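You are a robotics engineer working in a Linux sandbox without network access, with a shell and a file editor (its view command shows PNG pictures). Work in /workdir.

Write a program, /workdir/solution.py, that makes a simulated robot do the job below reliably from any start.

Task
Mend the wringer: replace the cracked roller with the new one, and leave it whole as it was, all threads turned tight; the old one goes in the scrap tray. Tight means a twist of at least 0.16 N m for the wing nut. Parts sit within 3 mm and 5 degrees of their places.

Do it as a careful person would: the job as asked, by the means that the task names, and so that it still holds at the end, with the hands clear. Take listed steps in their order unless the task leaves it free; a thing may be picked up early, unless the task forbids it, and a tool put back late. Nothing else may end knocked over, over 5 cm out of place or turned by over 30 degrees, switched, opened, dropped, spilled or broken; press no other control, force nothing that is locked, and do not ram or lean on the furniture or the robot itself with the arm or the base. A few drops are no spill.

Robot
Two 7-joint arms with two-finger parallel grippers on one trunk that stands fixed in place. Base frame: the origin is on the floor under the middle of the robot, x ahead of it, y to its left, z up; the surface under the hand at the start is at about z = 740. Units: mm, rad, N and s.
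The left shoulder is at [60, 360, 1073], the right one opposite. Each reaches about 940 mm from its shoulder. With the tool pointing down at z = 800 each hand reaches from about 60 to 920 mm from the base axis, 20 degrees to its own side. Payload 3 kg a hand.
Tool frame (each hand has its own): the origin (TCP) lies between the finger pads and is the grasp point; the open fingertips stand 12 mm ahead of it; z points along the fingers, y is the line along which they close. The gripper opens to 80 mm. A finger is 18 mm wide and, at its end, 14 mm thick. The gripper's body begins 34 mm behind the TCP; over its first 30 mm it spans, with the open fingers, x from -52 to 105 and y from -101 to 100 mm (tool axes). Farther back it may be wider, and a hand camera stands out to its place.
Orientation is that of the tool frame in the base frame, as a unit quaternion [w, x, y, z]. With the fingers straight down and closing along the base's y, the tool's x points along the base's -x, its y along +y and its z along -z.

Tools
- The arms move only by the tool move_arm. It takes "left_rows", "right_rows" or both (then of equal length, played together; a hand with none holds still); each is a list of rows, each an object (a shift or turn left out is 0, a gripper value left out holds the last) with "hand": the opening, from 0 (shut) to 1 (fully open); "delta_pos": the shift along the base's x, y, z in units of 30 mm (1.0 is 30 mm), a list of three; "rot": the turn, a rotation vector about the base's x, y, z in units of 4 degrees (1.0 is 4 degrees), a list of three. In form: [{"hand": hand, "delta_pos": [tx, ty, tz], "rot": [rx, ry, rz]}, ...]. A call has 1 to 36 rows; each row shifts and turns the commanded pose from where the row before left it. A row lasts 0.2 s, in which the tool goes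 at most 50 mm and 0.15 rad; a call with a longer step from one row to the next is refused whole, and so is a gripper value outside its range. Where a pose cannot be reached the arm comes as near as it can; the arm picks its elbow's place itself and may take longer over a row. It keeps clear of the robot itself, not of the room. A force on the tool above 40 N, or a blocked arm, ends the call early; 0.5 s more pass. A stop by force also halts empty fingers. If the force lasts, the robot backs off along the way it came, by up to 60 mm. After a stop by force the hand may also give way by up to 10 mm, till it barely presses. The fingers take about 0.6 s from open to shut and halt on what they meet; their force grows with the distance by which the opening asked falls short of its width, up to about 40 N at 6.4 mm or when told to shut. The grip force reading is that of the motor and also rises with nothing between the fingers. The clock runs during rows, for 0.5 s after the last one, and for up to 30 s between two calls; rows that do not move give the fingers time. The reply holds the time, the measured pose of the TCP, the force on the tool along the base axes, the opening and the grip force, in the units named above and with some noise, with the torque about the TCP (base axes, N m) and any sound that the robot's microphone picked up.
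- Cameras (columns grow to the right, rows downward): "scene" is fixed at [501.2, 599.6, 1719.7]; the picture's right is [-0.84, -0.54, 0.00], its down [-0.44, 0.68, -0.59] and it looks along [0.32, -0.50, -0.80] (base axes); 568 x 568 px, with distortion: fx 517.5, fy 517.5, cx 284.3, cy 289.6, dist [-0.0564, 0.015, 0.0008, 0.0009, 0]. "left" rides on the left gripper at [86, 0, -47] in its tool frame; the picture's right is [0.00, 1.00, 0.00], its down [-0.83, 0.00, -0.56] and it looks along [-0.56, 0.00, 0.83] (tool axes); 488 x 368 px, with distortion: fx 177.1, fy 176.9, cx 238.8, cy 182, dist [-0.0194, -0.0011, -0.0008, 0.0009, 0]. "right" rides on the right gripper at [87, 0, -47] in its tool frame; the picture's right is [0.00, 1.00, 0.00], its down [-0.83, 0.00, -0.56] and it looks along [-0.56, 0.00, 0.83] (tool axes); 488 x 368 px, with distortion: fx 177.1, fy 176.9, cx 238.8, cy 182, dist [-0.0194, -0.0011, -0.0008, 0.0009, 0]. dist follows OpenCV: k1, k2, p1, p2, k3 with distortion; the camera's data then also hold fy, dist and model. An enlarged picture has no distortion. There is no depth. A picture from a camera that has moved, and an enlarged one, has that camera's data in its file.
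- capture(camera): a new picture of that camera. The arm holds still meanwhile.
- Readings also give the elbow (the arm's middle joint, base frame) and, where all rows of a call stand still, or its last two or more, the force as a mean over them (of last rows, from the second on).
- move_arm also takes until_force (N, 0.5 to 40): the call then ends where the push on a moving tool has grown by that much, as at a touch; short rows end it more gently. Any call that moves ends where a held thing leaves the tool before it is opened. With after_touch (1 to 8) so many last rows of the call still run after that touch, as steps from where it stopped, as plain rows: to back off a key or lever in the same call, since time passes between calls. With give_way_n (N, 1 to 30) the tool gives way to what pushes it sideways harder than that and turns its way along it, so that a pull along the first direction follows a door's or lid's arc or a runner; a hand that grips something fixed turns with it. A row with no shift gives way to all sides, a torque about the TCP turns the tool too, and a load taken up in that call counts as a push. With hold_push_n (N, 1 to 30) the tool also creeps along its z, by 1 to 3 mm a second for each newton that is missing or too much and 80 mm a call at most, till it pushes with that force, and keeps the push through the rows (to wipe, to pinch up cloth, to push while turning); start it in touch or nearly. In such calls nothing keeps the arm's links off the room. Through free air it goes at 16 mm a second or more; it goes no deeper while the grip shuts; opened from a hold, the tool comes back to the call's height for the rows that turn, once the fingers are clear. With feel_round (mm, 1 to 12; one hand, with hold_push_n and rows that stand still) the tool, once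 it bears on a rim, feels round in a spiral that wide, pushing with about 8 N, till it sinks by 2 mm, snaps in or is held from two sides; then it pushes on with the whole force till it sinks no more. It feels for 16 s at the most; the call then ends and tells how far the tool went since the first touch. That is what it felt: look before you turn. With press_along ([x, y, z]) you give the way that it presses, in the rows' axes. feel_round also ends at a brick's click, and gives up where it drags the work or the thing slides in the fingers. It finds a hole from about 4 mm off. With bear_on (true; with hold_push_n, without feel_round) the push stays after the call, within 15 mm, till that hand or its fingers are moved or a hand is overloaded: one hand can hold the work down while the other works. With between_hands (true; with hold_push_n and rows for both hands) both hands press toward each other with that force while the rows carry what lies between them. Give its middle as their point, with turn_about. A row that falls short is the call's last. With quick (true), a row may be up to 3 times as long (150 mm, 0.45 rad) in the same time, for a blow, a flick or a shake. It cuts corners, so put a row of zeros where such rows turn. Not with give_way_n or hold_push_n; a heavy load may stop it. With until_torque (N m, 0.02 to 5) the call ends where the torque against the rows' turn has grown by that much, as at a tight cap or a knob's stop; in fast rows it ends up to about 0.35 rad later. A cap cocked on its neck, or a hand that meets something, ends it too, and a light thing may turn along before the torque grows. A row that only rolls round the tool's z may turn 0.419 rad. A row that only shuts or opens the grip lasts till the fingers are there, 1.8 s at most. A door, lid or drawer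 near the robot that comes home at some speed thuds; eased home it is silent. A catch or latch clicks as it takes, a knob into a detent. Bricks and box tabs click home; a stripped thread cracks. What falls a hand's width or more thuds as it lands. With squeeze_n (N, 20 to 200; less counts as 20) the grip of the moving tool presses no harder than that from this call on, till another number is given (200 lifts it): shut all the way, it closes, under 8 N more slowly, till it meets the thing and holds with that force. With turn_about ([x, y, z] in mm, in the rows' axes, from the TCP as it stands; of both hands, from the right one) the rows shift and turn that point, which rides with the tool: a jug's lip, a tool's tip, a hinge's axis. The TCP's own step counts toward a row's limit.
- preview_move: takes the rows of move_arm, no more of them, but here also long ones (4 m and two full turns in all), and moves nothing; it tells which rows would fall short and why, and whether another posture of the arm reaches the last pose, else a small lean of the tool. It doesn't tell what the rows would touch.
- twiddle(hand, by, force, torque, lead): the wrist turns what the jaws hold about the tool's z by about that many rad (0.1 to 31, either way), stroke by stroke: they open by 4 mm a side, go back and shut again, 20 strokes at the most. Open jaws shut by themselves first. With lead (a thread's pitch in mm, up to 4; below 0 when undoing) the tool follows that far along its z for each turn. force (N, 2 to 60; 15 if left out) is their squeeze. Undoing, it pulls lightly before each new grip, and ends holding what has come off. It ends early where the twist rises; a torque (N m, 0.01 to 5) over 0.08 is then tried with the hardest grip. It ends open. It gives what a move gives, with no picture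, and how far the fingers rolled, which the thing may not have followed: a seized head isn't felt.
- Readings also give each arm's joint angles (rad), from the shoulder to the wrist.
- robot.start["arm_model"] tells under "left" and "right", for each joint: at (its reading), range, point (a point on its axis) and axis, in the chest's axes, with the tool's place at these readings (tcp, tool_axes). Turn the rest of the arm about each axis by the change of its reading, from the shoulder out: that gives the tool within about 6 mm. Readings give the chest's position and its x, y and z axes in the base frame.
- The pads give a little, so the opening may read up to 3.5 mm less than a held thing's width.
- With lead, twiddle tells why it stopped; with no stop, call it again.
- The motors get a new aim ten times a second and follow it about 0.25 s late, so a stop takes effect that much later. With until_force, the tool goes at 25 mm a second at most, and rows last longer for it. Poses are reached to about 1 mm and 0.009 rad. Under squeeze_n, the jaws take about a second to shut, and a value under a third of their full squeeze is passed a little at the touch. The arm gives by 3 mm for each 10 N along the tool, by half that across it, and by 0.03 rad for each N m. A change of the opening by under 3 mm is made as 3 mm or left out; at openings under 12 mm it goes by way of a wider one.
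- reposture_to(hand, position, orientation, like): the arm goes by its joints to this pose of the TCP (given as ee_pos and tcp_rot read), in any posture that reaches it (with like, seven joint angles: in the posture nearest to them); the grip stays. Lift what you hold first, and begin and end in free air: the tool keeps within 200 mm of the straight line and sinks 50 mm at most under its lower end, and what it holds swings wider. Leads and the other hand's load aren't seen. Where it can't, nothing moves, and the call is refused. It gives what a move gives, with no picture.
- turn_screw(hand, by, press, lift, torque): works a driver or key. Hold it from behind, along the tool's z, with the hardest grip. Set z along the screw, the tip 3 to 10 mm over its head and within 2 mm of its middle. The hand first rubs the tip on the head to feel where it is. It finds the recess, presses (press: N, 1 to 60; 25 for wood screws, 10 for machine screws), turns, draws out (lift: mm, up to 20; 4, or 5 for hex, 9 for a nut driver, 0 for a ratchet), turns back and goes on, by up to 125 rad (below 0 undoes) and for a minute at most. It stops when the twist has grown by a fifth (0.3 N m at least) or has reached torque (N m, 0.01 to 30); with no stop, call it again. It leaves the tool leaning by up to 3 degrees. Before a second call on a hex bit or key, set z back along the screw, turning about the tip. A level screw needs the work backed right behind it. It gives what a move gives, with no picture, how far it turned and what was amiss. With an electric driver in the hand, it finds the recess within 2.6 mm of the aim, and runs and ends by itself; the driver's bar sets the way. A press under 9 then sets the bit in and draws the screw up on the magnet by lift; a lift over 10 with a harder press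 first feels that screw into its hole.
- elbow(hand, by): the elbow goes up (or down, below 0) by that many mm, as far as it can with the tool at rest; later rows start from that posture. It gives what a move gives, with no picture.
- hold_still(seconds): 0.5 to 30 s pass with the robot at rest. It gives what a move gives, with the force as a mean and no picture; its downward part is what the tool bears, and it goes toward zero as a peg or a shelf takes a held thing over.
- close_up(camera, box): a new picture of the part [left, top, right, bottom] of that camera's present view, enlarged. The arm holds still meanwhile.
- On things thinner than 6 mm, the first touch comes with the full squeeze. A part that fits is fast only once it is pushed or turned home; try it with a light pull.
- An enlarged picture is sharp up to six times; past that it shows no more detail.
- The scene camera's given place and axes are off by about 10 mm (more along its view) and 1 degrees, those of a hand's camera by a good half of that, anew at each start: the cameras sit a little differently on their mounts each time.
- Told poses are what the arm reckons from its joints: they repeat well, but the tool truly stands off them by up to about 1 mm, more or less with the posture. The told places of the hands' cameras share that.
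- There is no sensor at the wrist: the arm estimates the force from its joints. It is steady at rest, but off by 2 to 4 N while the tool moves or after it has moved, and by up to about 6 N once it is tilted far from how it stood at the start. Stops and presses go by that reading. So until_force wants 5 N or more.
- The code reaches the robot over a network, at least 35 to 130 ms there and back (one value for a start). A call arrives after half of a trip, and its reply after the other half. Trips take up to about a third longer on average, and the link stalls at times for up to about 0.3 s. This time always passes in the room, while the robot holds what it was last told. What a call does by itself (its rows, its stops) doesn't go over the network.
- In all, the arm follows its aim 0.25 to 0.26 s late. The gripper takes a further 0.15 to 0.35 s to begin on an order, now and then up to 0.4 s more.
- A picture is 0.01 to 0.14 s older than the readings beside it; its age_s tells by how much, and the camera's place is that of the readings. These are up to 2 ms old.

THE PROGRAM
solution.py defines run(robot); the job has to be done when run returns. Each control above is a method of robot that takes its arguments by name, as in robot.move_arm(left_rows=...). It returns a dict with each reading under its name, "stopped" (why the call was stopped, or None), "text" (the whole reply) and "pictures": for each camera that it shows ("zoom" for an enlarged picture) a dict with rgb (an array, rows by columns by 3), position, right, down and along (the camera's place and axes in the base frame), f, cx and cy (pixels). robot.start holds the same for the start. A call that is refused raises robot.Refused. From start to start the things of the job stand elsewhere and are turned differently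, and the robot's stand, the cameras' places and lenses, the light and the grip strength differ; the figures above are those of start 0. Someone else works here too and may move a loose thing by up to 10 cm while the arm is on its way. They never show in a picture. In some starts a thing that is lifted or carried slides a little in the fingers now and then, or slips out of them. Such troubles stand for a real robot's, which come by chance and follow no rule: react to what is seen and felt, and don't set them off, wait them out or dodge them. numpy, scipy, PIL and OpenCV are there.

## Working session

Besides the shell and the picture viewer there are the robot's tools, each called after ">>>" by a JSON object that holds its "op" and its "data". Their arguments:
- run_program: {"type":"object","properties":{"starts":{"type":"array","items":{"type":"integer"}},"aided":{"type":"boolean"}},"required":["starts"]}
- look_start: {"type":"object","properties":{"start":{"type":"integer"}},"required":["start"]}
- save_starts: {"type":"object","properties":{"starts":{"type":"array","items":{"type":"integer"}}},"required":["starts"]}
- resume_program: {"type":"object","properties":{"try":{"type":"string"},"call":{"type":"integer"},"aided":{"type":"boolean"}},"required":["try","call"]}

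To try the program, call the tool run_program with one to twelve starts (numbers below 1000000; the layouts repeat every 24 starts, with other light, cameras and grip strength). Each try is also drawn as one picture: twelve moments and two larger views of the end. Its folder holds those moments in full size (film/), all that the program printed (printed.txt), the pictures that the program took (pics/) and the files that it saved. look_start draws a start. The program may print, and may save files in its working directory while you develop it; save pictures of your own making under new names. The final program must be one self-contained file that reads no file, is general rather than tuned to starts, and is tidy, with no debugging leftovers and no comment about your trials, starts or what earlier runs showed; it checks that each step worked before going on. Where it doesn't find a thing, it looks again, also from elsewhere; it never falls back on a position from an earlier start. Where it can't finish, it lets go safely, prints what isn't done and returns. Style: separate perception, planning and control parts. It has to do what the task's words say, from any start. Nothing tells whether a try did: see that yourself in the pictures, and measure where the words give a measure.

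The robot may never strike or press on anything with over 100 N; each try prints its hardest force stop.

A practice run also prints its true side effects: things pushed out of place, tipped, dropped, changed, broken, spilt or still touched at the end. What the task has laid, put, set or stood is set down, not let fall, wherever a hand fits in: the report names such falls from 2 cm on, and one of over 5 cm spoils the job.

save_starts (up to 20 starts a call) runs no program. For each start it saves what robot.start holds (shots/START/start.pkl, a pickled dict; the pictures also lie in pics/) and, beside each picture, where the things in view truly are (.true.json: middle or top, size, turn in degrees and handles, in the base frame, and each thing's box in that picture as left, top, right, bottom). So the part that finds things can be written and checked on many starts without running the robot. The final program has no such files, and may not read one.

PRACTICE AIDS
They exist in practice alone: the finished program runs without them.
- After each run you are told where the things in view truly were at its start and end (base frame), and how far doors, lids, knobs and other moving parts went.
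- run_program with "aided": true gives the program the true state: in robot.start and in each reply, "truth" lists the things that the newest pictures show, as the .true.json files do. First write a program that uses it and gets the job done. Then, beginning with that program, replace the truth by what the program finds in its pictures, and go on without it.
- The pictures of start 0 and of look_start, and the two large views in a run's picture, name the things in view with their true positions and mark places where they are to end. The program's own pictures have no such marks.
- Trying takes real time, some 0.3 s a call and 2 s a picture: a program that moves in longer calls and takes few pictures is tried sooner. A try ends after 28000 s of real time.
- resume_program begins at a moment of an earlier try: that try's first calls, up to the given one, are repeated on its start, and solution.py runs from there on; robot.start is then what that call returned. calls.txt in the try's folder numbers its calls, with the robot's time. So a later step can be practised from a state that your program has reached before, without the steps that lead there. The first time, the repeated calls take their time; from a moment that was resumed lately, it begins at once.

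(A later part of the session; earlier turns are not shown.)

```bash
cd /workdir; cat src/4_planning.py
```

```text
# ======================================================================================
# Planning
# ======================================================================================

DOWN = turn(Y, 180)
CAMERA_DIP = 56.0       # of a hand camera's view below the horizontal while the tool points down
LOOK_BACK = 70.0        # from a grasp to the pose that looks at it
STEEPEST = 52.0         # tilt of the tool
TILTED = [turn(Y, tilt) @ DOWN for tilt in sorted(range(-50, 51), key=abs)]
REGRASP_COST = 200.0
CLEARANCE = 14.0        # of a moving hand and its load
CARRY_HEIGHT = 58.0     # of a load: above any loose thing on the table, yet with little way to fall

# From the wrist: z along the forearm, y along the wrist's hinge, where its housing stands out
FOREARM = Shape([cylinder(57, (-250, 55)), box((-46, 46), (0, 131), (-125, 50))])


def finger_solids(opening):
    section = np.array([(0, 12), (0, -34), (34, -34), (30, -14), (16, 12)]) + (opening / 2, 0)
    return [prism(section, (-9, 9), turn(Z, 90 * side) @ turn(X, 90)) for side in BOTH]


@functools.cache
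def hand_shape(opening):
    """The room that a hand takes up: its fingers, its body, the camera's bracket across that, and the wrist."""
    return Shape(finger_solids(opening) + [box((-33, 33), (-103, 103), (-100, -33)),
                                           box((-54, 108), (-26, 26), (-100, -33)),
                                           box((-56, 56), (-105, 105), (-170, -100)),
                                           box((-65, 65), (-65, 65), (-270, -170))])


@functools.cache
def hand_front(opening):
    """What a hand hides from its own camera."""
    return Shape(finger_solids(opening) + [box((-52, 38), (-101, 101), (-64, -34))], grain=3)


def tool_yaw(tool):
    return np.degrees(np.arctan2(-tool[0, 1], tool[1, 1]))


def tool_tilt(tool):
    return 180 - slant(tool)


@dataclass(frozen=True, eq=False)
class Hold:
    """A way to grip a part."""

    cost: float
    pose: np.ndarray            # of the tool in the part's frame
    width: float                # between the fingers; 0 if they only bear on the part
    delivers: bool = False      # whether the part can be built in with it
    lifts: bool = True          # whether it can carry the part, or only slide it
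    low: bool = False           # whether the fingertips go down to the face that the part lies on
    overturns: bool = False     # whether tilting the hand turns the part over
    play: float = 22.0          # of the open fingers round the part

    @property
    def opening(self):
        return round(self.width + self.play) if self.width else 0


@functools.cache
def grips_of(kind):
    """The holds across an upright part."""
    small = kind is NUT
    offsets = range(-kind.grip_span, kind.grip_span + 1, 12)
    leans = range(-36, 37, 6) if small else (-34, -26, -18, -12, -6, 0, 6, 12, 18, 26, 34)
    sways = (-18, -9, 0, 9, 18) if small else (0,)
    return [Hold(0.3 * abs(offset) + 0.006 * offset ** 2 + 1.5 * abs(lean) + abs(sway) + 8 * rank,
                 turn(Z, flip + sway) @ shift(offset, 0, height) @ turn(Y, lean) @ DOWN, kind.width,
                 delivers=abs(offset) < 30 and abs(lean) <= (0 if small else 18), lifts=abs(offset) <= kind.lift_span)
            for offset, lean, sway, flip, (rank, height)
            in itertools.product(offsets, leans, sways, (0, 180), enumerate(kind.grip_heights))]


@functools.cache
def leg_pinches():
    """Holds on a leg of the yoke."""
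    return [Hold(20 + 4 * back, shift(end * 115, y, z) @ turn(X, angle) @ turn(Z, flip) @ DOWN @ shift(z=-back),
                 16, overturns=True)
            for end, y, z, angle, flip, back
            in itertools.product(BOTH, (-8, 0, 8), (-8, -13, -18), range(0, 360, 6), (90, -90), (3, 5.5, 8))]


def low_holds(pose):
    """Holds on a nut however it lies, best from wing tip to wing tip."""
    holds = []
    for yaw, lean in itertools.product(range(0, 360, 15), range(-40, 41, 8)):
        by_tips, aside = yaw % 180 == 90, np.clip(lean / 4, -6, 6)
        x, y, _ = transform(pose, (0, 0, 7 if by_tips else -1))
        height = NUT.shape.bottom(pose) + 1.2 + (9 - abs(aside)) * abs(np.sin(np.radians(lean)))
        tool = shift(x, y, height) @ turn(Z, heading(pose) + yaw) @ turn(Y, lean) @ DOWN @ shift(aside, 0, -12)
        across = transform(inverse(tool) @ pose, NUT.shape.starts)[:, 1]
        holds.append(Hold(30 + 0.1 * lean ** 2 + (0 if by_tips else 100 + abs(wrap(yaw, 180))),
                          inverse(pose) @ tool @ shift(y=(across.min() + across.max()) / 2),
                          np.ptp(across), low=True, overturns=by_tips))
    return holds


@functools.cache
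def cramped_holds():
    """Holds on a roller that lies close to something: on its axle, or high up with the fingers barely open."""
    pinches = [Hold(90 + abs(lean), turn(Z, flip) @ shift(end * 115, 0, 1) @ turn(Y, end * lean) @ DOWN, 16,
                    lifts=False)
               for end, flip, lean in itertools.product(BOTH, (0, 180), (0, 12, 24, 36))]
    return pinches + [Hold(70 + 0.3 * abs(offset) + abs(lean),
                           turn(Z, flip) @ shift(offset, 0, 8) @ turn(Y, lean) @ DOWN, 44, lifts=False, play=6)
                      for offset, flip, lean in itertools.product(range(-72, 73, 24), (0, 180), (-12, 0, 12))]


def fingertip_drags(kind, pose):
    """Ways to bear on the top of a part with the shut fingers."""
    top, holds = transform(pose, kind.shape.starts)[:, 2].max(), []
    offsets = np.unique(np.linspace(-kind.grip_span, kind.grip_span, 7))
    for offset, yaw, lean in itertools.product(offsets, range(0, 360, 30), range(-36, 37, 12)):
        x, y, _ = transform(pose, (offset, 0, kind.grip_heights[0]))
        tip = shift(x, y, top + 3) @ turn(Z, heading(pose) + yaw) @ turn(Y, lean) @ DOWN
        holds.append(Hold(300 + 0.3 * abs(offset) + 0.5 * abs(lean) + 0.3 * abs(wrap(yaw, 90)),
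                          inverse(pose) @ tip @ shift(9 * np.sign(lean), 0, -12), 0, lifts=False))
    return holds


def holds_on(kind, pose):
    if kind.round:
        return grips_of(kind) + cramped_holds()
    special = low_holds(pose) if kind is NUT else leg_pinches() if kind is YOKE else []
    return grips_of(kind) + special + fingertip_drags(kind, pose)


@functools.cache
def fits_round(kind, hold):
    """Whether the open hand keeps off the part in a hold."""
    part = Thing(kind.shape, IDENTITY)
    fingers, hand = hand_front(round(hold.width + 6)), hand_shape(hold.opening)
    return Thing(fingers, hold.pose).gap_to(part) >= 1 and Thing(hand, hold.pose).gap_to(part) >= 2


def rolled(kind, pose):
    """Poses that mean the same for a round part, each with the cost of tilting the hand to it."""
    if not kind.round:
        return [(0, pose)]
    along = pose[:3, 0]
    upright = make_pose(place_of(pose), np.c_[along, unit(np.cross(Z, along)), unit(Z - along[2] * along)])
    return [(abs(tilt), upright @ turn(X, tilt)) for tilt in range(-36, 37, 6)]


def landing(kind, pose):
    """The roll at which a part comes to lie when it is let go in this attitude, and the cost of that."""
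    if kind.round:
        return 0, 3 * abs(angle_between(pose[:3, 0], Z) - 90)
    if slant(pose) <= kind.rights_at:
        return 0, 3 * slant(pose)
    rest = min(kind.rests, key=lambda rest: abs(slant(pose) - rest))
    drop = abs(slant(pose) - rest)
    return np.copysign(rest, pose[2, 1]), 3 * rest + 2 * drop if rest and drop < 13 else np.inf


def levelled(kind, grip, opening):
    """The most nearly upright pose in which a gripped part can be set on the plane z = 0, with its cost."""
    def lowered(pose):
        pose = make_pose((0, 0, 0), (turn(Z, -heading(pose)) @ pose)[:3, :3])
        return raised(pose, -kind.shape.bottom(pose))

    def hand_cost(pose):
        tool = lowered(pose) @ inverse(grip)
        fingers, hand = hand_front(opening).bottom(tool), hand_shape(opening).bottom(tool)
        return 0 if fingers > -6 and hand >= min(fingers, 4) else np.inf

    poses = [tilted @ grip for tilted in TILTED]
    cost, pose = cheapest([(landing(kind, pose)[1], pose) for pose in poses], hand_cost)
    if pose is None:
        return cost, None
    return cost, raised(lowered(pose), max(-hand_shape(opening).bottom(lowered(pose) @ inverse(grip)), 0))


@functools.cache
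def best_holds(kind, roll):
    """The holds to take for a part that rests at this roll on a bare table."""
    pose, found = kind.shape.resting(roll), [(np.inf, None)]
    for hold in sorted(holds_on(kind, pose), key=lambda hold: hold.cost):
        tool = pose @ hold.pose
        if (hold.lifts and hold.cost < min(cost for cost, _ in found) + 4 and tool_tilt(tool) < STEEPEST
                and hand_shape(hold.opening).bottom(tool) > -0.5 and fits_round(kind, hold)):
            found.append((hold.cost + levelled(kind, inverse(hold.pose), hold.opening)[0], hold))
    least = min(cost for cost, _ in found)
    return [hold for cost, hold in found if cost < least + 3]


def cheapest(options, extra_cost):
    """Of (cost, option) pairs, the one that is cheapest with its extra cost; None if none will do."""
    best = (np.inf, None)
    for cost, option in sorted(options, key=lambda pair: pair[0]):
        if cost >= best[0]:
            break
        cost += extra_cost(option)
        if cost < best[0]:
            best = (cost, option)
    return best


def rising(value, ease, limit, slope):
    """A cost that is nothing up to `ease`, then grows, steeply near `limit`, and is endless past that."""
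    share = (value - ease) / (limit - ease)
    return np.inf if share > 1 else slope * max(share, 0) + 500 * max(share - 0.8, 0)


class Reach:
    """Where an arm can put its tool."""

    WRIST_BACK, WRIST_OFFSET, LONGEST = 207.0, 88.0, 711.0
    MIDDLE_TWIST, TWIST_RANGE = -45.0, 162.0

    def __init__(self, shoulder):
        self.shoulder = shoulder
        self.side = np.sign(shoulder[1])
        self.home = shift(560, self.side * 400, 1090) @ turn(Y, 10) @ DOWN

    def bearing(self, tool):
        x, y, _ = place_of(tool) - self.shoulder
        return np.degrees(np.arctan2(y, x))

    def twist(self, tool):
        """About how far the last joint is from the middle of its range."""
        return wrap(self.side * (tool_yaw(tool) - self.bearing(tool)) - self.MIDDLE_TWIST)

    def twisted(self, tool, twist):
        """The pose turned about the vertical till it has that twist."""
        spin = turn(Z, self.side * (twist - self.twist(tool)))
        return make_pose(place_of(tool), (spin @ tool)[:3, :3])

    def wrist(self, tool):
        """The place of the wrist, seen from the shoulder."""
        axis = tool[:3, 2]
        span = place_of(tool) - self.WRIST_BACK * axis - self.shoulder
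        return span - self.WRIST_OFFSET * unit(span - (span @ axis) * axis)

    def stretch(self, tool):
        return np.linalg.norm(self.wrist(tool))

    def forearm(self, tool):
        """The forearm, as low as the elbow may hold it."""
        wrist = self.wrist(tool)
        along, hinge = unit(wrist), unit(np.cross(wrist, tool[:3, 2]))
        pose = make_pose(self.shoulder + wrist, np.c_[np.cross(hinge, along), hinge, along])
        return Thing(FOREARM, pose @ turn(Y, 10))

    def strain(self, tool):
        stretch = self.stretch(tool)
        if stretch < 380 or tool_tilt(tool) > STEEPEST:
            return np.inf
        return rising(stretch, 675, self.LONGEST, 18) + rising(abs(self.twist(tool)), 105, self.TWIST_RANGE, 18)

    def line(self, start, target, step, turn_step):
        """Poses along a straight move, which turns the way round that the wrist allows."""
        spin = self.side * (self.twist(target) - self.twist(start)) + self.bearing(target) - self.bearing(start)
        tilt = to_twist(turn(Z, -spin) @ target @ inverse(start))[3:]
        way = place_of(target) - place_of(start)
        count = int(max(np.linalg.norm(way) / step, (abs(spin) + np.linalg.norm(tilt)) / turn_step)) + 1
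        return [make_pose(place_of(start) + share * way, (turn(Z, share * spin) @ turn(tilt, share) @ start)[:3, :3])
                for share in np.linspace(0, 1, count + 1)[1:]]

    def path(self, stops, step, turn_step):
        return [pose for leg in itertools.pairwise(stops) for pose in self.line(*leg, step, turn_step)]


class Planner:
    """Chooses grasps, places, viewpoints and routes for one arm."""

    def __init__(self, reach, world, team):
        self.reach, self.world, self.team = reach, world, team

    def serves(self, part):
        """Whether this arm is one to bring a part to where it is to go."""
        goal = place_of(self.world.destinations(part)[0])
        if part.kind is NUT:
            return self.reach.side * goal[1] > 0
        return np.linalg.norm((goal - self.reach.shoulder)[:2]) < 870

    def arm_cost(self, tool):
        """The cost of a pose for the arm: its strain, and how near its forearm comes to the wringer."""
        cost = self.reach.strain(tool)
        if cost < np.inf and (self.reach.shoulder + self.reach.wrist(tool))[2] < self.world.table_height + 330:
            forearm = self.reach.forearm(tool)
            room = min(forearm.gap_to(thing) for thing in (self.world.frame, self.world.bar) if thing.pose is not None)
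            cost += rising(-room, -24, 0, 15)
        return cost

    def visit_cost(self, tool, opening, lift, obstacles):
        """The cost of bringing the open hand to a pose along its axis, and of lifting it from there."""
        poses = [tool, backed(tool, 25), backed(tool, LOOK_BACK), raised(tool, lift / 2), raised(tool, lift)]
        shape = hand_shape(opening)
        if shape.bottom(tool) < self.world.table_height - 0.5:
            return np.inf
        cost = self.arm_cost(tool)
        if cost < np.inf:
            cost = max(cost, *(self.reach.strain(pose) for pose in poses))
        for pose in poses:
            if cost < np.inf:
                hand = Thing(shape, pose)
                room = min(hand.gap_to(thing) for thing in obstacles)
                cost += rising(-room, -8, 0.5, 10) * (1 if pose is tool else 0.2)
        return cost

    def arrival(self, part, grip):
        """The best pose in which a gripped part can be brought to where it is to go, with its cost."""
        kind, world = part.kind, self.world
        if kind is NUT and not self.serves(part):
            return np.inf, None
        options = [(cost + 5 * rank + (30 if flip and kind in (BAR, YOKE) else 0), pose @ turn(Z, flip))
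                   for rank, goal in enumerate(world.destinations(part))
                   for cost, pose in rolled(kind, goal) for flip in (0, 180)]
        obstacles = world.things(part, world.tray, *([world.bar] if kind is NUT else []))
        return cheapest(options, lambda pose: self.visit_cost(pose @ inverse(grip), kind.width + 10,
                                                              kind.entry + 20, obstacles))

    def regrip_cost(self, part, place, roll, obstacles):
        """The cost of taking a part well where it rests at this roll, for an arm that can bring it on."""
        pose = place @ part.shape.resting(roll)
        return min([np.inf] + [planner.visit_cost(pose @ hold.pose, hold.opening, 50, obstacles) for planner in self.team
                               if planner.serves(part) for hold in best_holds(part.kind, roll)])

    def clear_slides(self, part):
        """The shifts along the table that take a part to where its middle can be gripped, with their costs."""
        world, obstacles = self.world, self.world.things(part)
        start = shift(*part.pose[:2, 3], max(part.bottom(), world.table_height)) @ turn(Z, heading(part.pose))
        leeways = [min(part.gap_to(thing) - 1, 3) for thing in obstacles]
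        roll, brink = landing(part.kind, part.pose)[0], 75 if part.kind.round else 40
        slides = []
        for along, aside in itertools.product(range(-160, 161, 20), range(-100, 101, 20)):
            way = start[:3, :3] @ (along, aside, 0)
            cost = 0.2 * np.linalg.norm(way) + rising(-world.table.margin(place_of(start) + way), -120, -brink, 20)
            passes = [Thing(part.shape, shift(*share * way) @ part.pose) for share in np.linspace(0, 1, 6)[1:]]
            if cost < np.inf and all(each.gap_to(thing) > leeway for each in passes
                                     for thing, leeway in zip(obstacles, leeways)):
                slides.append((cost + self.regrip_cost(part, shift(*way) @ start, roll, obstacles), way))
        return [(cost, way) for cost, way in slides if cost < np.inf]

    def slide(self, part, tool, opening, slides):
        """The best of those shifts for a hand that grips the part at `tool`, with its cost."""
        obstacles = self.world.things(part)
        return cheapest(slides, lambda way: sum(self.visit_cost(shift(*share * way) @ tool, opening, 0, obstacles)
                                                for share in (1 / 3, 2 / 3, 1)) / 3)

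    def grasp(self, part, to_deliver, avoid=()):
        """The cost of the best grasp and of what follows it, its hold, and the part's pose as the hold means it.

        With `to_deliver`, a hold that takes the part straight to where it is to go is preferred.
        """
        kind, holds, obstacles = part.kind, holds_on(part.kind, part.pose), self.world.things(part)
        options = [(hold.cost + cost + REGRASP_COST * (not hold.lifts), (hold, pose))
                   for cost, pose in rolled(kind, part.pose)
                   for hold in holds if tool_tilt(pose @ hold.pose) < STEEPEST]
        slides = functools.cache(self.clear_slides)

        @functools.cache
        def carrying_cost(hold):
            grip = inverse(hold.pose)
            cost = levelled(kind, grip, hold.opening)[0]
            if not to_deliver:
                return cost
            return min(cost + REGRASP_COST, self.arrival(part, grip)[0] if hold.delivers else np.inf)

        def extra_cost(option):
            hold, pose = option
            tool = pose @ hold.pose
            cost = self.visit_cost(tool, hold.opening, kind.entry + 20, obstacles)
            if cost == np.inf or not fits_round(kind, hold):
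                return np.inf
            cost += 20 * sum(separation(tool, other) < 20 for other in avoid)
            return cost + (carrying_cost(hold) if hold.lifts else self.slide(part, tool, hold.opening, slides(part))[0])

        cost, option = cheapest(options, extra_cost)
        hold, pose = option or (None, None)
        if hold and hold.lifts and (not to_deliver or carrying_cost(hold) >= REGRASP_COST):
            cost += min(0.5 * self.parking(part, inverse(hold.pose), hold.opening)[0], 1000)
        return cost, hold, pose

    def parking(self, part, grip, opening, avoid=()):
        """A pose on the bare table that is easy to take again, with its cost.

        It keeps off the table's edges, off other things, and off those in `avoid` by the margin given with each.
        """
        world, kind = self.world, part.kind
        attitude, goal = levelled(kind, grip, opening)[1], world.destinations(part)[0]
        if attitude is None:
            return np.inf, None
        taken = [(thing, 25 if thing in (world.new_roller, world.tray) else 0) for thing in world.things(part)]
        maps = world.table.to_edge, world.table.room([*taken, *avoid]), world.table.room([(world.frame, 0)])
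        spots = np.array([(x, y, world.table_height) for x in range(400, 900, 12)
                          for y in np.arange(world.table.sides[0] + 130, world.table.sides[1] - 130, 12)])
        spots = spots[np.linalg.norm((spots - self.reach.shoulder)[:, :2], axis=1) < 900]
        carry = sum(np.linalg.norm((spots - place_of(pose))[:, :2], axis=1) for pose in (part.pose, goal))
        half = kind.shape.starts[:, 0].max()
        options = []
        for angle in heading(goal) + np.arange(0, 360, 15):
            spine = transform(turn(Z, angle), np.outer(np.linspace(-half, half, 11), X))
            columns, rows = world.table.cells(spots[:, None] + spine).T
            edge, room, lane = (distances[rows, columns].min(0) - kind.width / 2 for distances in maps)
            costs = (1.5 * np.maximum(85 - edge, 0) + np.maximum(50 - room, 0)
                     + (0 if kind is NUT else 0.8) * np.maximum(130 - lane, 0)
                     + 0.07 * carry + 0.04 * abs(wrap(angle - heading(goal))))
            fit = (edge > (50 if kind.round else 25)) & (room > 14)
            options += [(cost, (place, angle)) for cost, place in zip(costs[fit], spots[fit])]
        obstacles = [*world.things(part), Thing(ROLLER_SHAPE, world.destinations(world.old_roller)[0])]
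        wanted = [Thing(ROLLER_SHAPE, pose) for pose in world.kept_free if not kind.round]
        roll = landing(kind, attitude)[0]

        def extra_cost(option):
            place = shift(*option[0]) @ turn(Z, option[1])
            tool = place @ attitude @ inverse(grip)
            cost = 2 * self.reach.strain(raised(tool, LOOK_BACK))
            if cost < np.inf:
                room = min(Thing(hand_shape(opening), tool).gap_to(thing) for thing in obstacles)
                cost += rising(-room, -26, -8, 20) + self.arm_cost(tool)
            if cost < np.inf:
                cost += min(self.regrip_cost(part, place, roll, obstacles), 2 * REGRASP_COST)
                cost += 40 * any(Thing(part.shape, place @ attitude).gap_to(roller) < 25 for roller in wanted)
            return cost

        cost, option = cheapest(options, extra_cost)
        return cost, None if option is None else shift(*option[0]) @ turn(Z, option[1]) @ attitude

    def regrasp_places(self):
        """A place, if there is one, where the new roller could be laid down to be gripped anew."""
        roller = self.world.new_roller
        hold = best_holds(roller.kind, 0)[0]
        place = self.parking(roller, inverse(hold.pose), hold.opening)[1]
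        return [] if place is None else [place]

    def viewpoint(self, camera, target, wish, movers, obstacles, avoid=()):
        """The tool pose whose camera looks at a point most nearly as wished: (azimuth, dip, distance).

        A hand with a load looks past it, to one side.
        """
        options, asides = [], (0,) if len(movers) == 1 else (160, -160)
        for *change, aside in itertools.product((0, 15, -15, 30, -30, 60, -60), (0, 10, -10, -20),
                                                (0, 40, 90, 160, 260), asides):
            azimuth, dip, distance = np.add(wish, change)
            rotation = turn(Z, azimuth) @ turn(Y, dip - CAMERA_DIP) @ DOWN @ make_pose((0, 0, 0), camera[:3, :3])
            options.append((np.abs(change) @ (1, 1.5, 0.3),
                            shift(*target) @ rotation @ shift(aside, 0, -distance) @ inverse(camera)))
        sides = self.world.table.sides if self.world.table else (-np.inf, np.inf)

        def extra_cost(tool):
            if tool_tilt(tool) > 42 or not sides[0] + 120 < tool[1, 3] < sides[1] - 120:
                return np.inf
            cost = self.arm_cost(tool)
            if cost == np.inf or any(separation(tool, other) < 50 for other in avoid):
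                return np.inf
            return cost if self.room(tool, movers, obstacles) > 2 * CLEARANCE else np.inf

        return cheapest(options, extra_cost)[1]

    def room(self, tool, movers, obstacles):
        """How far `movers`, pairs of a shape and its pose in the tool, keep off the table and the obstacles."""
        things = [Thing(shape, tool @ held) for shape, held in movers]
        return min(*(thing.bottom() - self.world.table_height for thing in things),
                   *(thing.gap_to(obstacle) for thing in things for obstacle in obstacles))

    def route(self, start, target, movers, obstacles):
        """The stops of the lowest clear way to a target at one height; None if there is none."""
        def lifted(pose, height):
            return raised(pose, max(height - pose[2, 3], 0))

        for detour, height in itertools.product(((), (self.reach.home,)), range(760, 1180, 20)):
            if height >= min(start[2, 3], target[2, 3]) - 20:
                stops = [lifted(start, height), *detour, lifted(target, height)]
                if all(self.reach.stretch(pose) < Reach.LONGEST + 4 and self.room(pose, movers, obstacles) > CLEARANCE
                       for pose in [stops[0], *self.reach.path(stops, 20, 10)]):
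                    return [*stops, target]
        return None

    def skim(self, corners, movers, load):
        """Stops along a track, each as low as the load, which is the last of the movers, can be carried there."""
        track, obstacles = [corners[0], *self.reach.path(corners, 24, 8)], self.world.things(load)
        heights = np.array([pose[2, 3] for pose in track])
        for index, pose in enumerate(track[1:-1], 1):
            lowest = raised(pose, self.world.table_height + CARRY_HEIGHT - load.shape.bottom(pose @ movers[-1][1]))
            extra = STUD_TOP + 40 - CARRY_HEIGHT
            while extra > 0 and (spare := self.room(raised(lowest, extra), movers, obstacles) - CLEARANCE) > 6:
                extra = max(extra - spare, 0)
            heights[index] = lowest[2, 3] + extra
        apart = np.abs(np.subtract.outer(*2 * [np.arange(len(track))]))
        heights = (heights - 45 * np.maximum(apart - 1, 0)).max(1)
        return [raised(pose, height - pose[2, 3]) for pose, height in zip(track, heights)] + [corners[-1]]

    def hazard(self, stops, load, grip):
        """The harm that a fall might do along a way: more from a height, near an edge and onto other things."""
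        world, total = self.world, 0.0
        loose = [part for part in world.parts if part is not load and world.is_aside(part)]
        for tool in self.reach.path(stops, 25, 9):
            height = load.shape.bottom(tool @ grip) - world.table_height
            fallen = Thing(load.shape, raised(tool @ grip, 8 - height))
            gap = min(fallen.gap_to(world.frame), fallen.gap_to(world.crank))
            by_wringer = (10 if load.kind.round else 4) if gap < 5 else 2 * (gap < 55)
            on_parts = sum(1 if part.kind is NUT else 4 for part in loose if fallen.gap_to(part) < 8)
            far = max(np.linalg.norm((place_of(fallen.pose) - self.reach.shoulder)[:2]) - 780, 0) / 20
            near_edge = max(100 - world.table.margin(place_of(fallen.pose)), 0) / 80
            total += (height + 20) * (1 + by_wringer + on_parts + far + near_edge)
        return total

    def carrying_route(self, start, target, movers, obstacles, load):
        """The stops of a way that keeps a load low and over the bare table; None if there is none."""
        order = 1 if start[2, 3] > target[2, 3] else -1
        high, low = [start, target][::order]
        along, across, _ = self.world.frame.pose[:3, :3].T
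        abreast = along * (along @ (place_of(low) - place_of(high)))
        tracks = [[high, low]] + [[high, *(shift(*aside * across + share * abreast) @ high for share in shares), low]
                                  for aside in (90, 135, -90, -135) for shares in ((0,), (0, 0.5), (0, 0.85))]
        ways = [self.skim(track[::order], movers, load) for track in tracks
                if all(self.reach.strain(corner) < np.inf for corner in track[1:-1])]

        def blocked(stops):
            free = all(self.arm_cost(tool) < np.inf and self.room(tool, movers, obstacles) > CLEARANCE - 2
                       for tool in stops[1:-2])
            return 0 if free else np.inf

        return cheapest([(self.hazard([start, *stops], load, movers[-1][1]), stops) for stops in ways], blocked)[1]
```

```bash
cd /workdir; cat src/5_control.py; sed -n 1,330p src/6_job.py
```

```text
# ======================================================================================
# Control
# ======================================================================================

ROW_MM, ROW_DEGREES, MOST_ROWS, FULL_OPENING = 30.0, 4.0, 36, 80.0


class Robot:
    """The robot's tools, its newest readings and its two arms."""

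    def __init__(self, tools):
        self.tools, self.readings = tools, dict(tools.start)
        self.left, self.right = Arm(self, "left"), Arm(self, "right")
        self.arms = (self.left, self.right)

    def call(self, tool, **arguments):
        try:
            reply = getattr(self.tools, tool)(**arguments)
        except self.tools.Refused as refusal:
            raise Setback(f"{tool} was refused: {refusal}") from refusal
        self.readings.update(reply)
        return reply

    def other(self, arm):
        return self.right if arm is self.left else self.left

    def scene(self):
        return View(self.call("capture", camera="scene")["pictures"]["scene"], Mount())


class Arm:
    """One arm with its fingers, its camera and the part that it carries.

    `aim` is the pose that it is commanded to, and `grip` the pose of its load in the tool.
    """

    def __init__(self, robot, name):
        self.robot, self.name = robot, name
        start = robot.readings
        shoulder = start["chest position"] + start["arm_model"][name]["point"][0] @ np.array(start["chest axes"])
        self.reach = Reach(shoulder)
        picture = start["pictures"][name]
        self.lens = View(picture, Mount())
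        self.told_camera = inverse(self.pose) @ self.lens.told
        self.aim = self.pose
        self.load = self.hold = self.grip = None

    def reading(self, key):
        return np.array(self.robot.readings[f"{self.name}_{key}"], float)

    @property
    def pose(self):
        return make_pose(self.reading("ee_pos"), Rotation.from_quat(np.roll(self.reading("tcp_rot"), -1)).as_matrix())

    @property
    def gap(self):
        return float(self.reading("finger_gap"))

    @property
    def camera(self):
        """The camera's true pose in the tool."""
        return self.told_camera @ self.lens.mount.pose

    def hand(self):
        return Thing(hand_shape(round(self.gap)), self.pose)

    def look(self, points=None):
        """A picture from this hand, enlarged round the points if there are any."""
        pixels = []
        if points is not None:
            self.lens.told = self.pose @ self.told_camera
            pixels, inside = self.lens.project(points)
            pixels = pixels[inside]
        if len(pixels):
            half = np.maximum(0.55 * np.ptp(pixels, axis=0) + 8, self.lens.size / 11)
            middle = (pixels.min(0) + pixels.max(0)) / 2
            corners = np.clip([middle - half, middle + half], 0, self.lens.size)
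            picture = self.robot.call("close_up", camera=self.name, box=corners.astype(int).ravel().tolist())
        else:
            picture = self.robot.call("capture", camera=self.name)
        hands = [Thing(hand_front(round(self.gap) + 2), self.pose), self.robot.other(self).hand()]
        return View(next(iter(picture["pictures"].values())), self.lens.mount, hands)

    def rows(self, poses):
        rows = [{"delta_pos": ((place_of(after) - place_of(before)) / ROW_MM).tolist(),
                 "rot": (to_twist(after @ inverse(before))[3:] / ROW_DEGREES).tolist()}
                for before, after in itertools.pairwise([self.aim, *poses])]
        return {f"{self.name}_rows": rows}

    def can_follow(self, stops):
        preview = self.robot.call("preview_move", **self.rows(self.reach.path([self.aim, *stops], 150, 30)))
        return "would meet" not in preview["text"]

    def play(self, poses, **until):
        """Goes through poses, one in each row; tells whether the force or torque in `until` ended that."""
        for first in range(0, len(poses), MOST_ROWS):
            part = poses[first:first + MOST_ROWS]
            stopped = self.robot.call("move_arm", **self.rows(part), **until)["stopped"]
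            strayed = separation(self.pose, part[-1]) > 9
            self.aim = self.pose if stopped or strayed else part[-1]
            for arm in self.robot.arms:
                arm.follow_load()
            if stopped and until and "asked" in stopped:
                return True
            if stopped or strayed:
                raise Setback(stopped or f"the {self.name} hand fell short")
        return False

    def follow_load(self):
        part = self.load
        if part:
            part.pose = self.pose @ self.grip
            if self.gap < 2:
                self.load, part.lost = None, True
                raise Setback(f"the {part.name} slipped out of the fingers")

    def move(self, *stops, step=40.0):
        """Moves through free air, which also shows how far the arm stands off its aim."""
        self.play([*self.reach.path([self.aim, *stops], step, min(step, 8)), stops[-1]])
        self.aim = blend(self.aim, self.pose, 0.4)

    def feel(self, target, force=7.0):
        """Moves slowly, and slower still near the end; tells whether a touch ended the move."""
        poses = self.reach.line(self.aim, target, 2, 2)
        return self.play(poses[1:-11:2] + poses[-11:], until_force=force)

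    def rise(self, height):
        self.move(raised(self.aim, height), step=20)

    def roll(self, angle, pitch=0.0, step=23.0, **until):
        """Turns the tool about its own axis, counter-clockwise from above, along a thread."""
        angles = np.linspace(0, angle, int(np.ceil(abs(angle) / step)) + 1)[1:]
        return self.play([backed(self.aim, pitch * each / 360) @ turn(Z, -each) for each in angles], **until)

    def set_fingers(self, opening, **limit):
        self.robot.call("move_arm", **{f"{self.name}_rows": [{"hand": opening / FULL_OPENING}]}, **limit)

    def open(self, opening):
        self.load = None
        if abs(self.gap - opening) > 3:
            self.set_fingers(opening)

    def close(self, width, gently=False):
        """Shuts the fingers; tells whether they met something of that width, or gently, anything at all."""
        self.set_fingers(0, squeeze_n=20 if gently else 200)
        return (6 if gently else width - 4.5) < self.gap < width + 3

    def is_anchored(self):
        """Tugs gently at what the fingers hold; tells whether that kept the hand down."""
        aim, height = self.aim, self.pose[2, 3]
        self.play(2 * [raised(aim, 4)])
        if self.pose[2, 3] > height + 2.5:
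            return False
        self.play([aim])
        return True

    def twist_felt(self):
        """The torque about the vertical, at rest."""
        self.robot.call("hold_still", seconds=0.5)
        return self.reading("ft_torque")[2]


# ======================================================================================
# The job
# ======================================================================================

ATTEMPTS = 10
TIGHT_TORQUE = 0.5
NUT_OPENING = 54

# How far a pose may be off: in mm along a part, across it and upward, and in degrees about these
SPOTTED = (7, 7, 2), (1, 2, 5)
SIGHTED = (4, 4, 4), (4, 3, 3)
KNOWN = (3, 3, 0.5), (0.4, 0.4, 2)
KNOWN_BUT_LEVEL = (3, 3, 2), (1, 1.5, 2)
SEATED = (1, 1, 0.3), (0.3, 0.2, 0.4)


class Job:
    def __init__(self, tools):
        self.robot, self.world = Robot(tools), World()
        team = []
        team += [Planner(arm.reach, self.world, team) for arm in self.robot.arms]
        self.planners = dict(zip(self.robot.arms, team))
        self.studs = {}
        self.misses = []

    def steps(self):
        world = self.world
        return [("find the wringer", self.survey, None),
                *((f"take off the {part.name}", self.take_off, part) for part in world.built_in[:4]),
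                ("put the cracked roller in the scrap tray", self.scrap, world.old_roller),
                *((f"fit the {part.name}", self.fit, part) for part in (world.new_roller, world.yoke, world.bar)),
                *((f"screw on the {nut.name}", self.screw_on, nut) for nut in world.nuts),
                *((f"tighten the {nut.name}", self.tighten, nut) for nut in (*world.nuts, world.nuts[0])),
                ("check the work", self.check, None)]

    def run(self):
        steps = self.steps()
        for index, (name, step, part) in enumerate(steps):
            try:
                self.persist(name, step, part)
            except Failure as failure:
                self.let_go()
                print(f"Stopped: {failure}. Not done: {'; '.join(name for name, *_ in steps[index:])}.")
                return
        print("The wringer is mended.")

    def persist(self, name, step, part):
        self.misses = []
        for _ in range(ATTEMPTS):
            try:
                return step(part) if part else step()
            except Setback as setback:
                print(f"Setback ({name}): {setback}.")
                for arm in self.robot.arms:
                    self.back_off(arm)
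        raise Failure(f"could not {name}")

    def back_off(self, arm):
        for _ in range(2):
            try:
                if not arm.load and arm.gap < 50:
                    arm.open(NUT_OPENING)
                if arm.pose[2, 3] < self.world.table_height + 230:
                    arm.move(raised(arm.aim, 30) if arm.load else backed(arm.aim, 45), step=15)
                return
            except Setback as setback:
                print(f"Setback (backing off): {setback}.")

    def let_go(self):
        for arm in sorted(self.robot.arms, key=lambda arm: arm.load is not None):
            try:
                if arm.load:
                    self.park(arm)
                self.send_home(arm)
            except (Setback, Failure) as trouble:
                print(f"The {arm.name} hand could not withdraw: {trouble}.")

    # Moving about

    def nearest_arm(self, place):
        return min(self.robot.arms, key=lambda arm: np.linalg.norm(place - arm.reach.shoulder))

    def surroundings(self, arm):
        """What moves with a hand, and what it has to keep clear of."""
        movers = [(arm.hand().shape, IDENTITY)] + ([(arm.load.shape, arm.grip)] if arm.load else [])
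        return movers, [*self.world.things(arm.load), self.robot.other(arm).hand()]

    def way_to(self, arm, target):
        planner, trip = self.planners[arm], (arm.aim, target, *self.surroundings(arm))
        return (arm.load and planner.carrying_route(*trip, arm.load)) or planner.route(*trip)

    def travel(self, arm, target):
        stops = self.way_to(arm, target)
        if stops is None:
            raise Setback(f"no clear way for the {arm.name} hand")
        arm.move(*stops, step=25 if arm.load else 42)

    def send_home(self, arm):
        if separation(arm.pose, arm.reach.home) > 10:
            self.travel(arm, arm.reach.home)

    def view_from(self, arm, target, wish, points=None):
        """Brings the camera to look at a point; None if it cannot get there."""
        barred = []
        for _ in range(6):
            tool = self.planners[arm].viewpoint(arm.camera, target, wish, *self.surroundings(arm), barred)
            if tool is None:
                break
            stops = self.way_to(arm, tool)
            if stops and arm.can_follow(stops):
                arm.move(*stops, step=25 if arm.load else 42)
                return arm.look(points)
            barred.append(tool)
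        return None

    # Finding things

    def survey(self):
        world, wringer = self.world, Thing(self.world.whole_wringer(), None)
        wide = self.first_look(wringer)
        world.set_wringer(wringer.pose)
        found = []
        for arm in self.robot.arms:
            self.calibrate_camera(arm, wringer)
            found.append(wringer.pose)
            self.send_home(arm)
            wide.append(arm.look())
        world.set_wringer(blend(*found, 0.5))
        world.table = TableTop(wide, world.frame)
        for part in (world.new_roller, world.tray, world.rack):
            fits = [self.fit_spotted(view, part, place_of(view.pose) + 150 * X, 380) for view in wide]
            pose, quality = max(fits, key=lambda fit: fit[1])
            if quality > GOOD_SUPPORT + 0.1:
                part.pose = pose
        for part in (world.new_roller, world.tray):
            if part.pose is None:
                self.search(part)
        world.kept_free = self.planners[self.nearest_arm(place_of(world.new_roller.pose))].regrasp_places()

    def first_look(self, wringer):
        """Looks from high up till the wringer is found; gives the pictures."""
        views = []
        for x, y, tilt in ((610, 280, 8), (560, 200, 0), (640, 380, 12)):
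            for arm in self.robot.arms:
                arm.move(shift(x, arm.reach.side * y, 1130) @ turn(Y, tilt) @ DOWN)
                views.append(arm.look())
            guesses = spot_wringer(views) + spot_wringer([*views, self.robot.scene()])
            fits = [best_fit([view], wringer.shape, guesses, freedom((12, 15, 8), (0.5, 0.5, 2.5)))
                    for view in views[-2:]]
            pose, quality = max(fits, key=lambda fit: fit[1])
            if quality > GOOD_SUPPORT + 0.05:
                wringer.pose = shift(*pose[:2, 3], TABLE_HEIGHT) @ turn(Z, heading(pose))
                return views
        raise Failure("the wringer is nowhere in sight")

    def calibrate_camera(self, arm, wringer):
        side, views = arm.reach.side, []
        self.send_home(self.robot.other(arm))
        for azimuth, dip, along in ((50, 56, 115), (0, 34, -20), (-20, 62, 115), (-90, 38, 115),
                                    (-130, 66, 20), (-175, 56, 115)):
            target = transform(wringer.pose, (side * along, 0, 130))
            near = wringer.points()[np.linalg.norm(wringer.points() - target, axis=1) < 170]
            views.append(self.view_from(arm, target, (side * azimuth, dip, 220), near))
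        if calibrate([view for view in views if view], wringer, arm.lens.mount) < 0.7:
            raise Setback(f"the {arm.name} camera does not agree with itself")

    def fit_spotted(self, view, part, centre, radius):
        scenery = self.world.things(part)
        places = spot(view, part.kind, centre, radius, self.world.table_height, scenery)
        guesses = [place @ part.shape.resting(0) for place in places if self.world.table.margin(place_of(place)) > -80]
        return best_fit([view], part.outline, guesses, freedom(*SPOTTED), scenery)

    def match(self, views, part, guesses, doubt):
        """The best fit of a part from some guesses, and its support."""
        leeway = level_freedom(guesses[0], *doubt)
        if part.kind is NUT:
            leeway[5] = 10
        return best_fit(views, part.outline, guesses, leeway, self.world.things(part))

    def refit(self, views, part, guesses, doubt):
        """Takes a part's pose from views, if its outline is there; tells whether it was."""
        pose, quality = self.match(views, part, guesses, doubt)
        if quality > GOOD_SUPPORT:
            part.pose, part.lost = pose, False
        return quality > GOOD_SUPPORT

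    def confirm(self, arm, part):
        """Looks whether a part is still about where it was, and refines its pose."""
        guesses, doubt = [part.pose], KNOWN
        if self.world.is_seated(part):
            doubt = SEATED
        elif part.kind.round:
            guesses, doubt = [part.pose, raised(part.pose, RACK.patch[2])], KNOWN_BUT_LEVEL
        part.lost = not self.refit([arm.look(part.points())], part, guesses, doubt)
        return not part.lost

    def search(self, part):
        """Looks for a part round its last place, and then all over the table."""
        world = self.world
        places = [place_of(world.frame.pose) + (-40, y, 0) for y in (330, -330, 0)]
        if part.pose is not None:
            places = 2 * [np.r_[part.pose[:2, 3], world.table_height]] + places
        for place, azimuth in zip(2 * places, itertools.cycle((0, -80))):
            arm = self.nearest_arm(place)
            if not self.robot.other(arm).load:
                self.send_home(self.robot.other(arm))
            view = self.view_from(arm, place, (arm.reach.side * azimuth, 64, 330))
            fits = self.sightings(arm, view, part, place) if view else []
            if any(self.verify(arm, part, *fit) for fit in fits[:2]):
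                return
        raise Failure(f"the {part.name} is nowhere in sight")

    def sightings(self, arm, view, part, place):
        """The poses that a part may have in a view, each with an enlarged picture, the likeliest first."""
        world, kind = self.world, part.kind
        headings = range(0, 360, 30) if kind is NUT else (0, 180)
        places = [where for floor in world.floors(part)
                  for where in spot(view, kind, place, 260, floor, world.things(part), count=4)
                  if floor == world.table_height or world.bar.distance(place_of(where)) < 8]
        candidates = [[[where @ turn(Z, angle) @ kind.shape.resting(roll) for angle in headings if roll or angle < 180]
                       for roll in kind.rests] for where in places]
        if part.seat is not None and part.pose is not None and separation(world.seat_of(part), part.pose) < 200:
            candidates.append([[pose] for pose in world.perches(part)])
        fits = []
        for attitudes in candidates:
            close = arm.look(Thing(part.shape, attitudes[-1][0]).points())
            pose, quality = max((self.match([close], part, guesses, SPOTTED) for guesses in attitudes),
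                                key=lambda fit: fit[1])
            fits.append((quality, pose, close))
        return [(pose, close) for quality, pose, close in sorted(fits, key=lambda fit: -fit[0])
                if quality > GOOD_SUPPORT and world.can_rest(part, pose, 20)]

    def verify(self, arm, part, pose, first):
        """Looks at a sighting from another side too; tells whether the part is there."""
        world = self.world
        azimuth = tool_yaw(arm.pose) + arm.reach.side * (70 if arm.reach.twist(arm.pose) < 0 else -70)
        second = self.view_from(arm, place_of(pose), (azimuth, 58, 160 + part.shape.radius),
                                Thing(part.shape, pose).points())
        pose, quality = self.match([first, second] if second else [first], part, [pose], SIGHTED)
        if quality < (GOOD_SUPPORT if part.kind is NUT else SURE_SUPPORT) or not world.can_rest(part, pose, 9):
            return False
        part.pose, part.lost = pose, False
        if world.is_seated(part) and part.kind is not NUT:
            part.pose = world.seat_of(part)
        elif -6 < part.bottom() - world.table_height < 2:
            part.pose = raised(pose, world.table_height - part.bottom())
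        return True

    def revisit(self, *parts):
        """Looks from above whether parts still lie where they did, and searches for those that do not."""
        place = place_of(parts[0].pose)
        arm = self.nearest_arm(place)
        self.send_home(self.robot.other(arm))
        view = self.view_from(arm, place, (0, 64, 260), parts[0].points())
        for part in parts:
            if not (view and self.refit([view], part, [part.pose], KNOWN)):
                self.search(part)

    # Picking and placing

    def holder(self, part):
        return next((arm for arm in self.robot.arms if arm.load is part), None)

    def tidy_up(self):
        """Sets down what the hands hold, and finds what is lost."""
        for arm in self.robot.arms:
            if arm.load:
                self.park(arm)
        for part in self.world.parts:
            if part.lost:
                self.search(part)

    def make_room(self, part):
        """Moves a neighbour away from a part that no hand can get at."""
        for other in self.world.neighbours(part):
            if any(planner.grasp(other, False)[0] < np.inf for planner in self.planners.values()):
                return self.park(self.pick(other, to_deliver=False), [(part, 105)])
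        part.lost = True
        raise Setback(f"no hand can take the {part.name} as it lies")

    def approach(self, part, to_deliver):
        """Brings the better hand over a part, and looks; gives the arm and its hold."""
        for _ in range(4):
            self.tidy_up()
            plans = {arm: self.planners[arm].grasp(part, to_deliver, self.misses) for arm in self.robot.arms}
            arm = min(plans, key=lambda arm: plans[arm][0] + 0.05 * abs(part.pose[1, 3] - arm.reach.shoulder[1]))
            cost, hold, pose = plans[arm]
            if cost == np.inf:
                self.make_room(part)
                continue
            self.send_home(self.robot.other(arm))
            arm.open(hold.opening)
            self.travel(arm, backed(pose @ hold.pose, LOOK_BACK))
            part.pose = pose
            if self.confirm(arm, part) and separation(part.pose, pose) < 6:
                if hold.low:
                    part.pose = shift(*part.pose[:2, 3] - pose[:2, 3]) @ pose
                return arm, hold
        raise Setback(f"the {part.name} does not stay where it is seen")

    def close_on(self, arm, part, tool, width, low=False):
        """Brings the open hand round a part, and grips it. Fingers that go low feel for the face beneath."""
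        play = arm.hand().shape.bottom(tool) - (part.bottom() if low else self.world.table_height)
        arm.move(backed(tool, 32), step=15)
        if arm.feel(raised(tool, -play - 3.5) if play < 2 else tool):
            if arm.pose[2, 3] > tool[2, 3] + 3:
                self.misses.append(tool)
                raise Setback(f"the fingers met something beside the {part.name}")
            arm.move(shift(*tool[:2, 3] - arm.aim[:2, 3], -0.3 if low else 0.8) @ arm.aim)
        if not arm.close(width, gently=low):
            part.lost = True
            raise Setback(f"the fingers missed the {part.name}")

    @staticmethod
    def bear_on(arm, part, tool):
        """Presses the shut fingers on the top of a part."""
        arm.move(backed(tool, 20), step=15)
        if not arm.feel(raised(tool, -14)):
            part.lost = True
            raise Setback(f"the fingers missed the {part.name}")
        arm.play([raised(arm.aim, -2.5)])

    def slide_clear(self, arm, part, hold):
        """Slides a part along the table, to where it can be gripped well."""
        planner, tool = self.planners[arm], part.pose @ hold.pose
        way = planner.slide(part, tool, hold.opening, planner.clear_slides(part))[1]
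        if way is None:
            return
```

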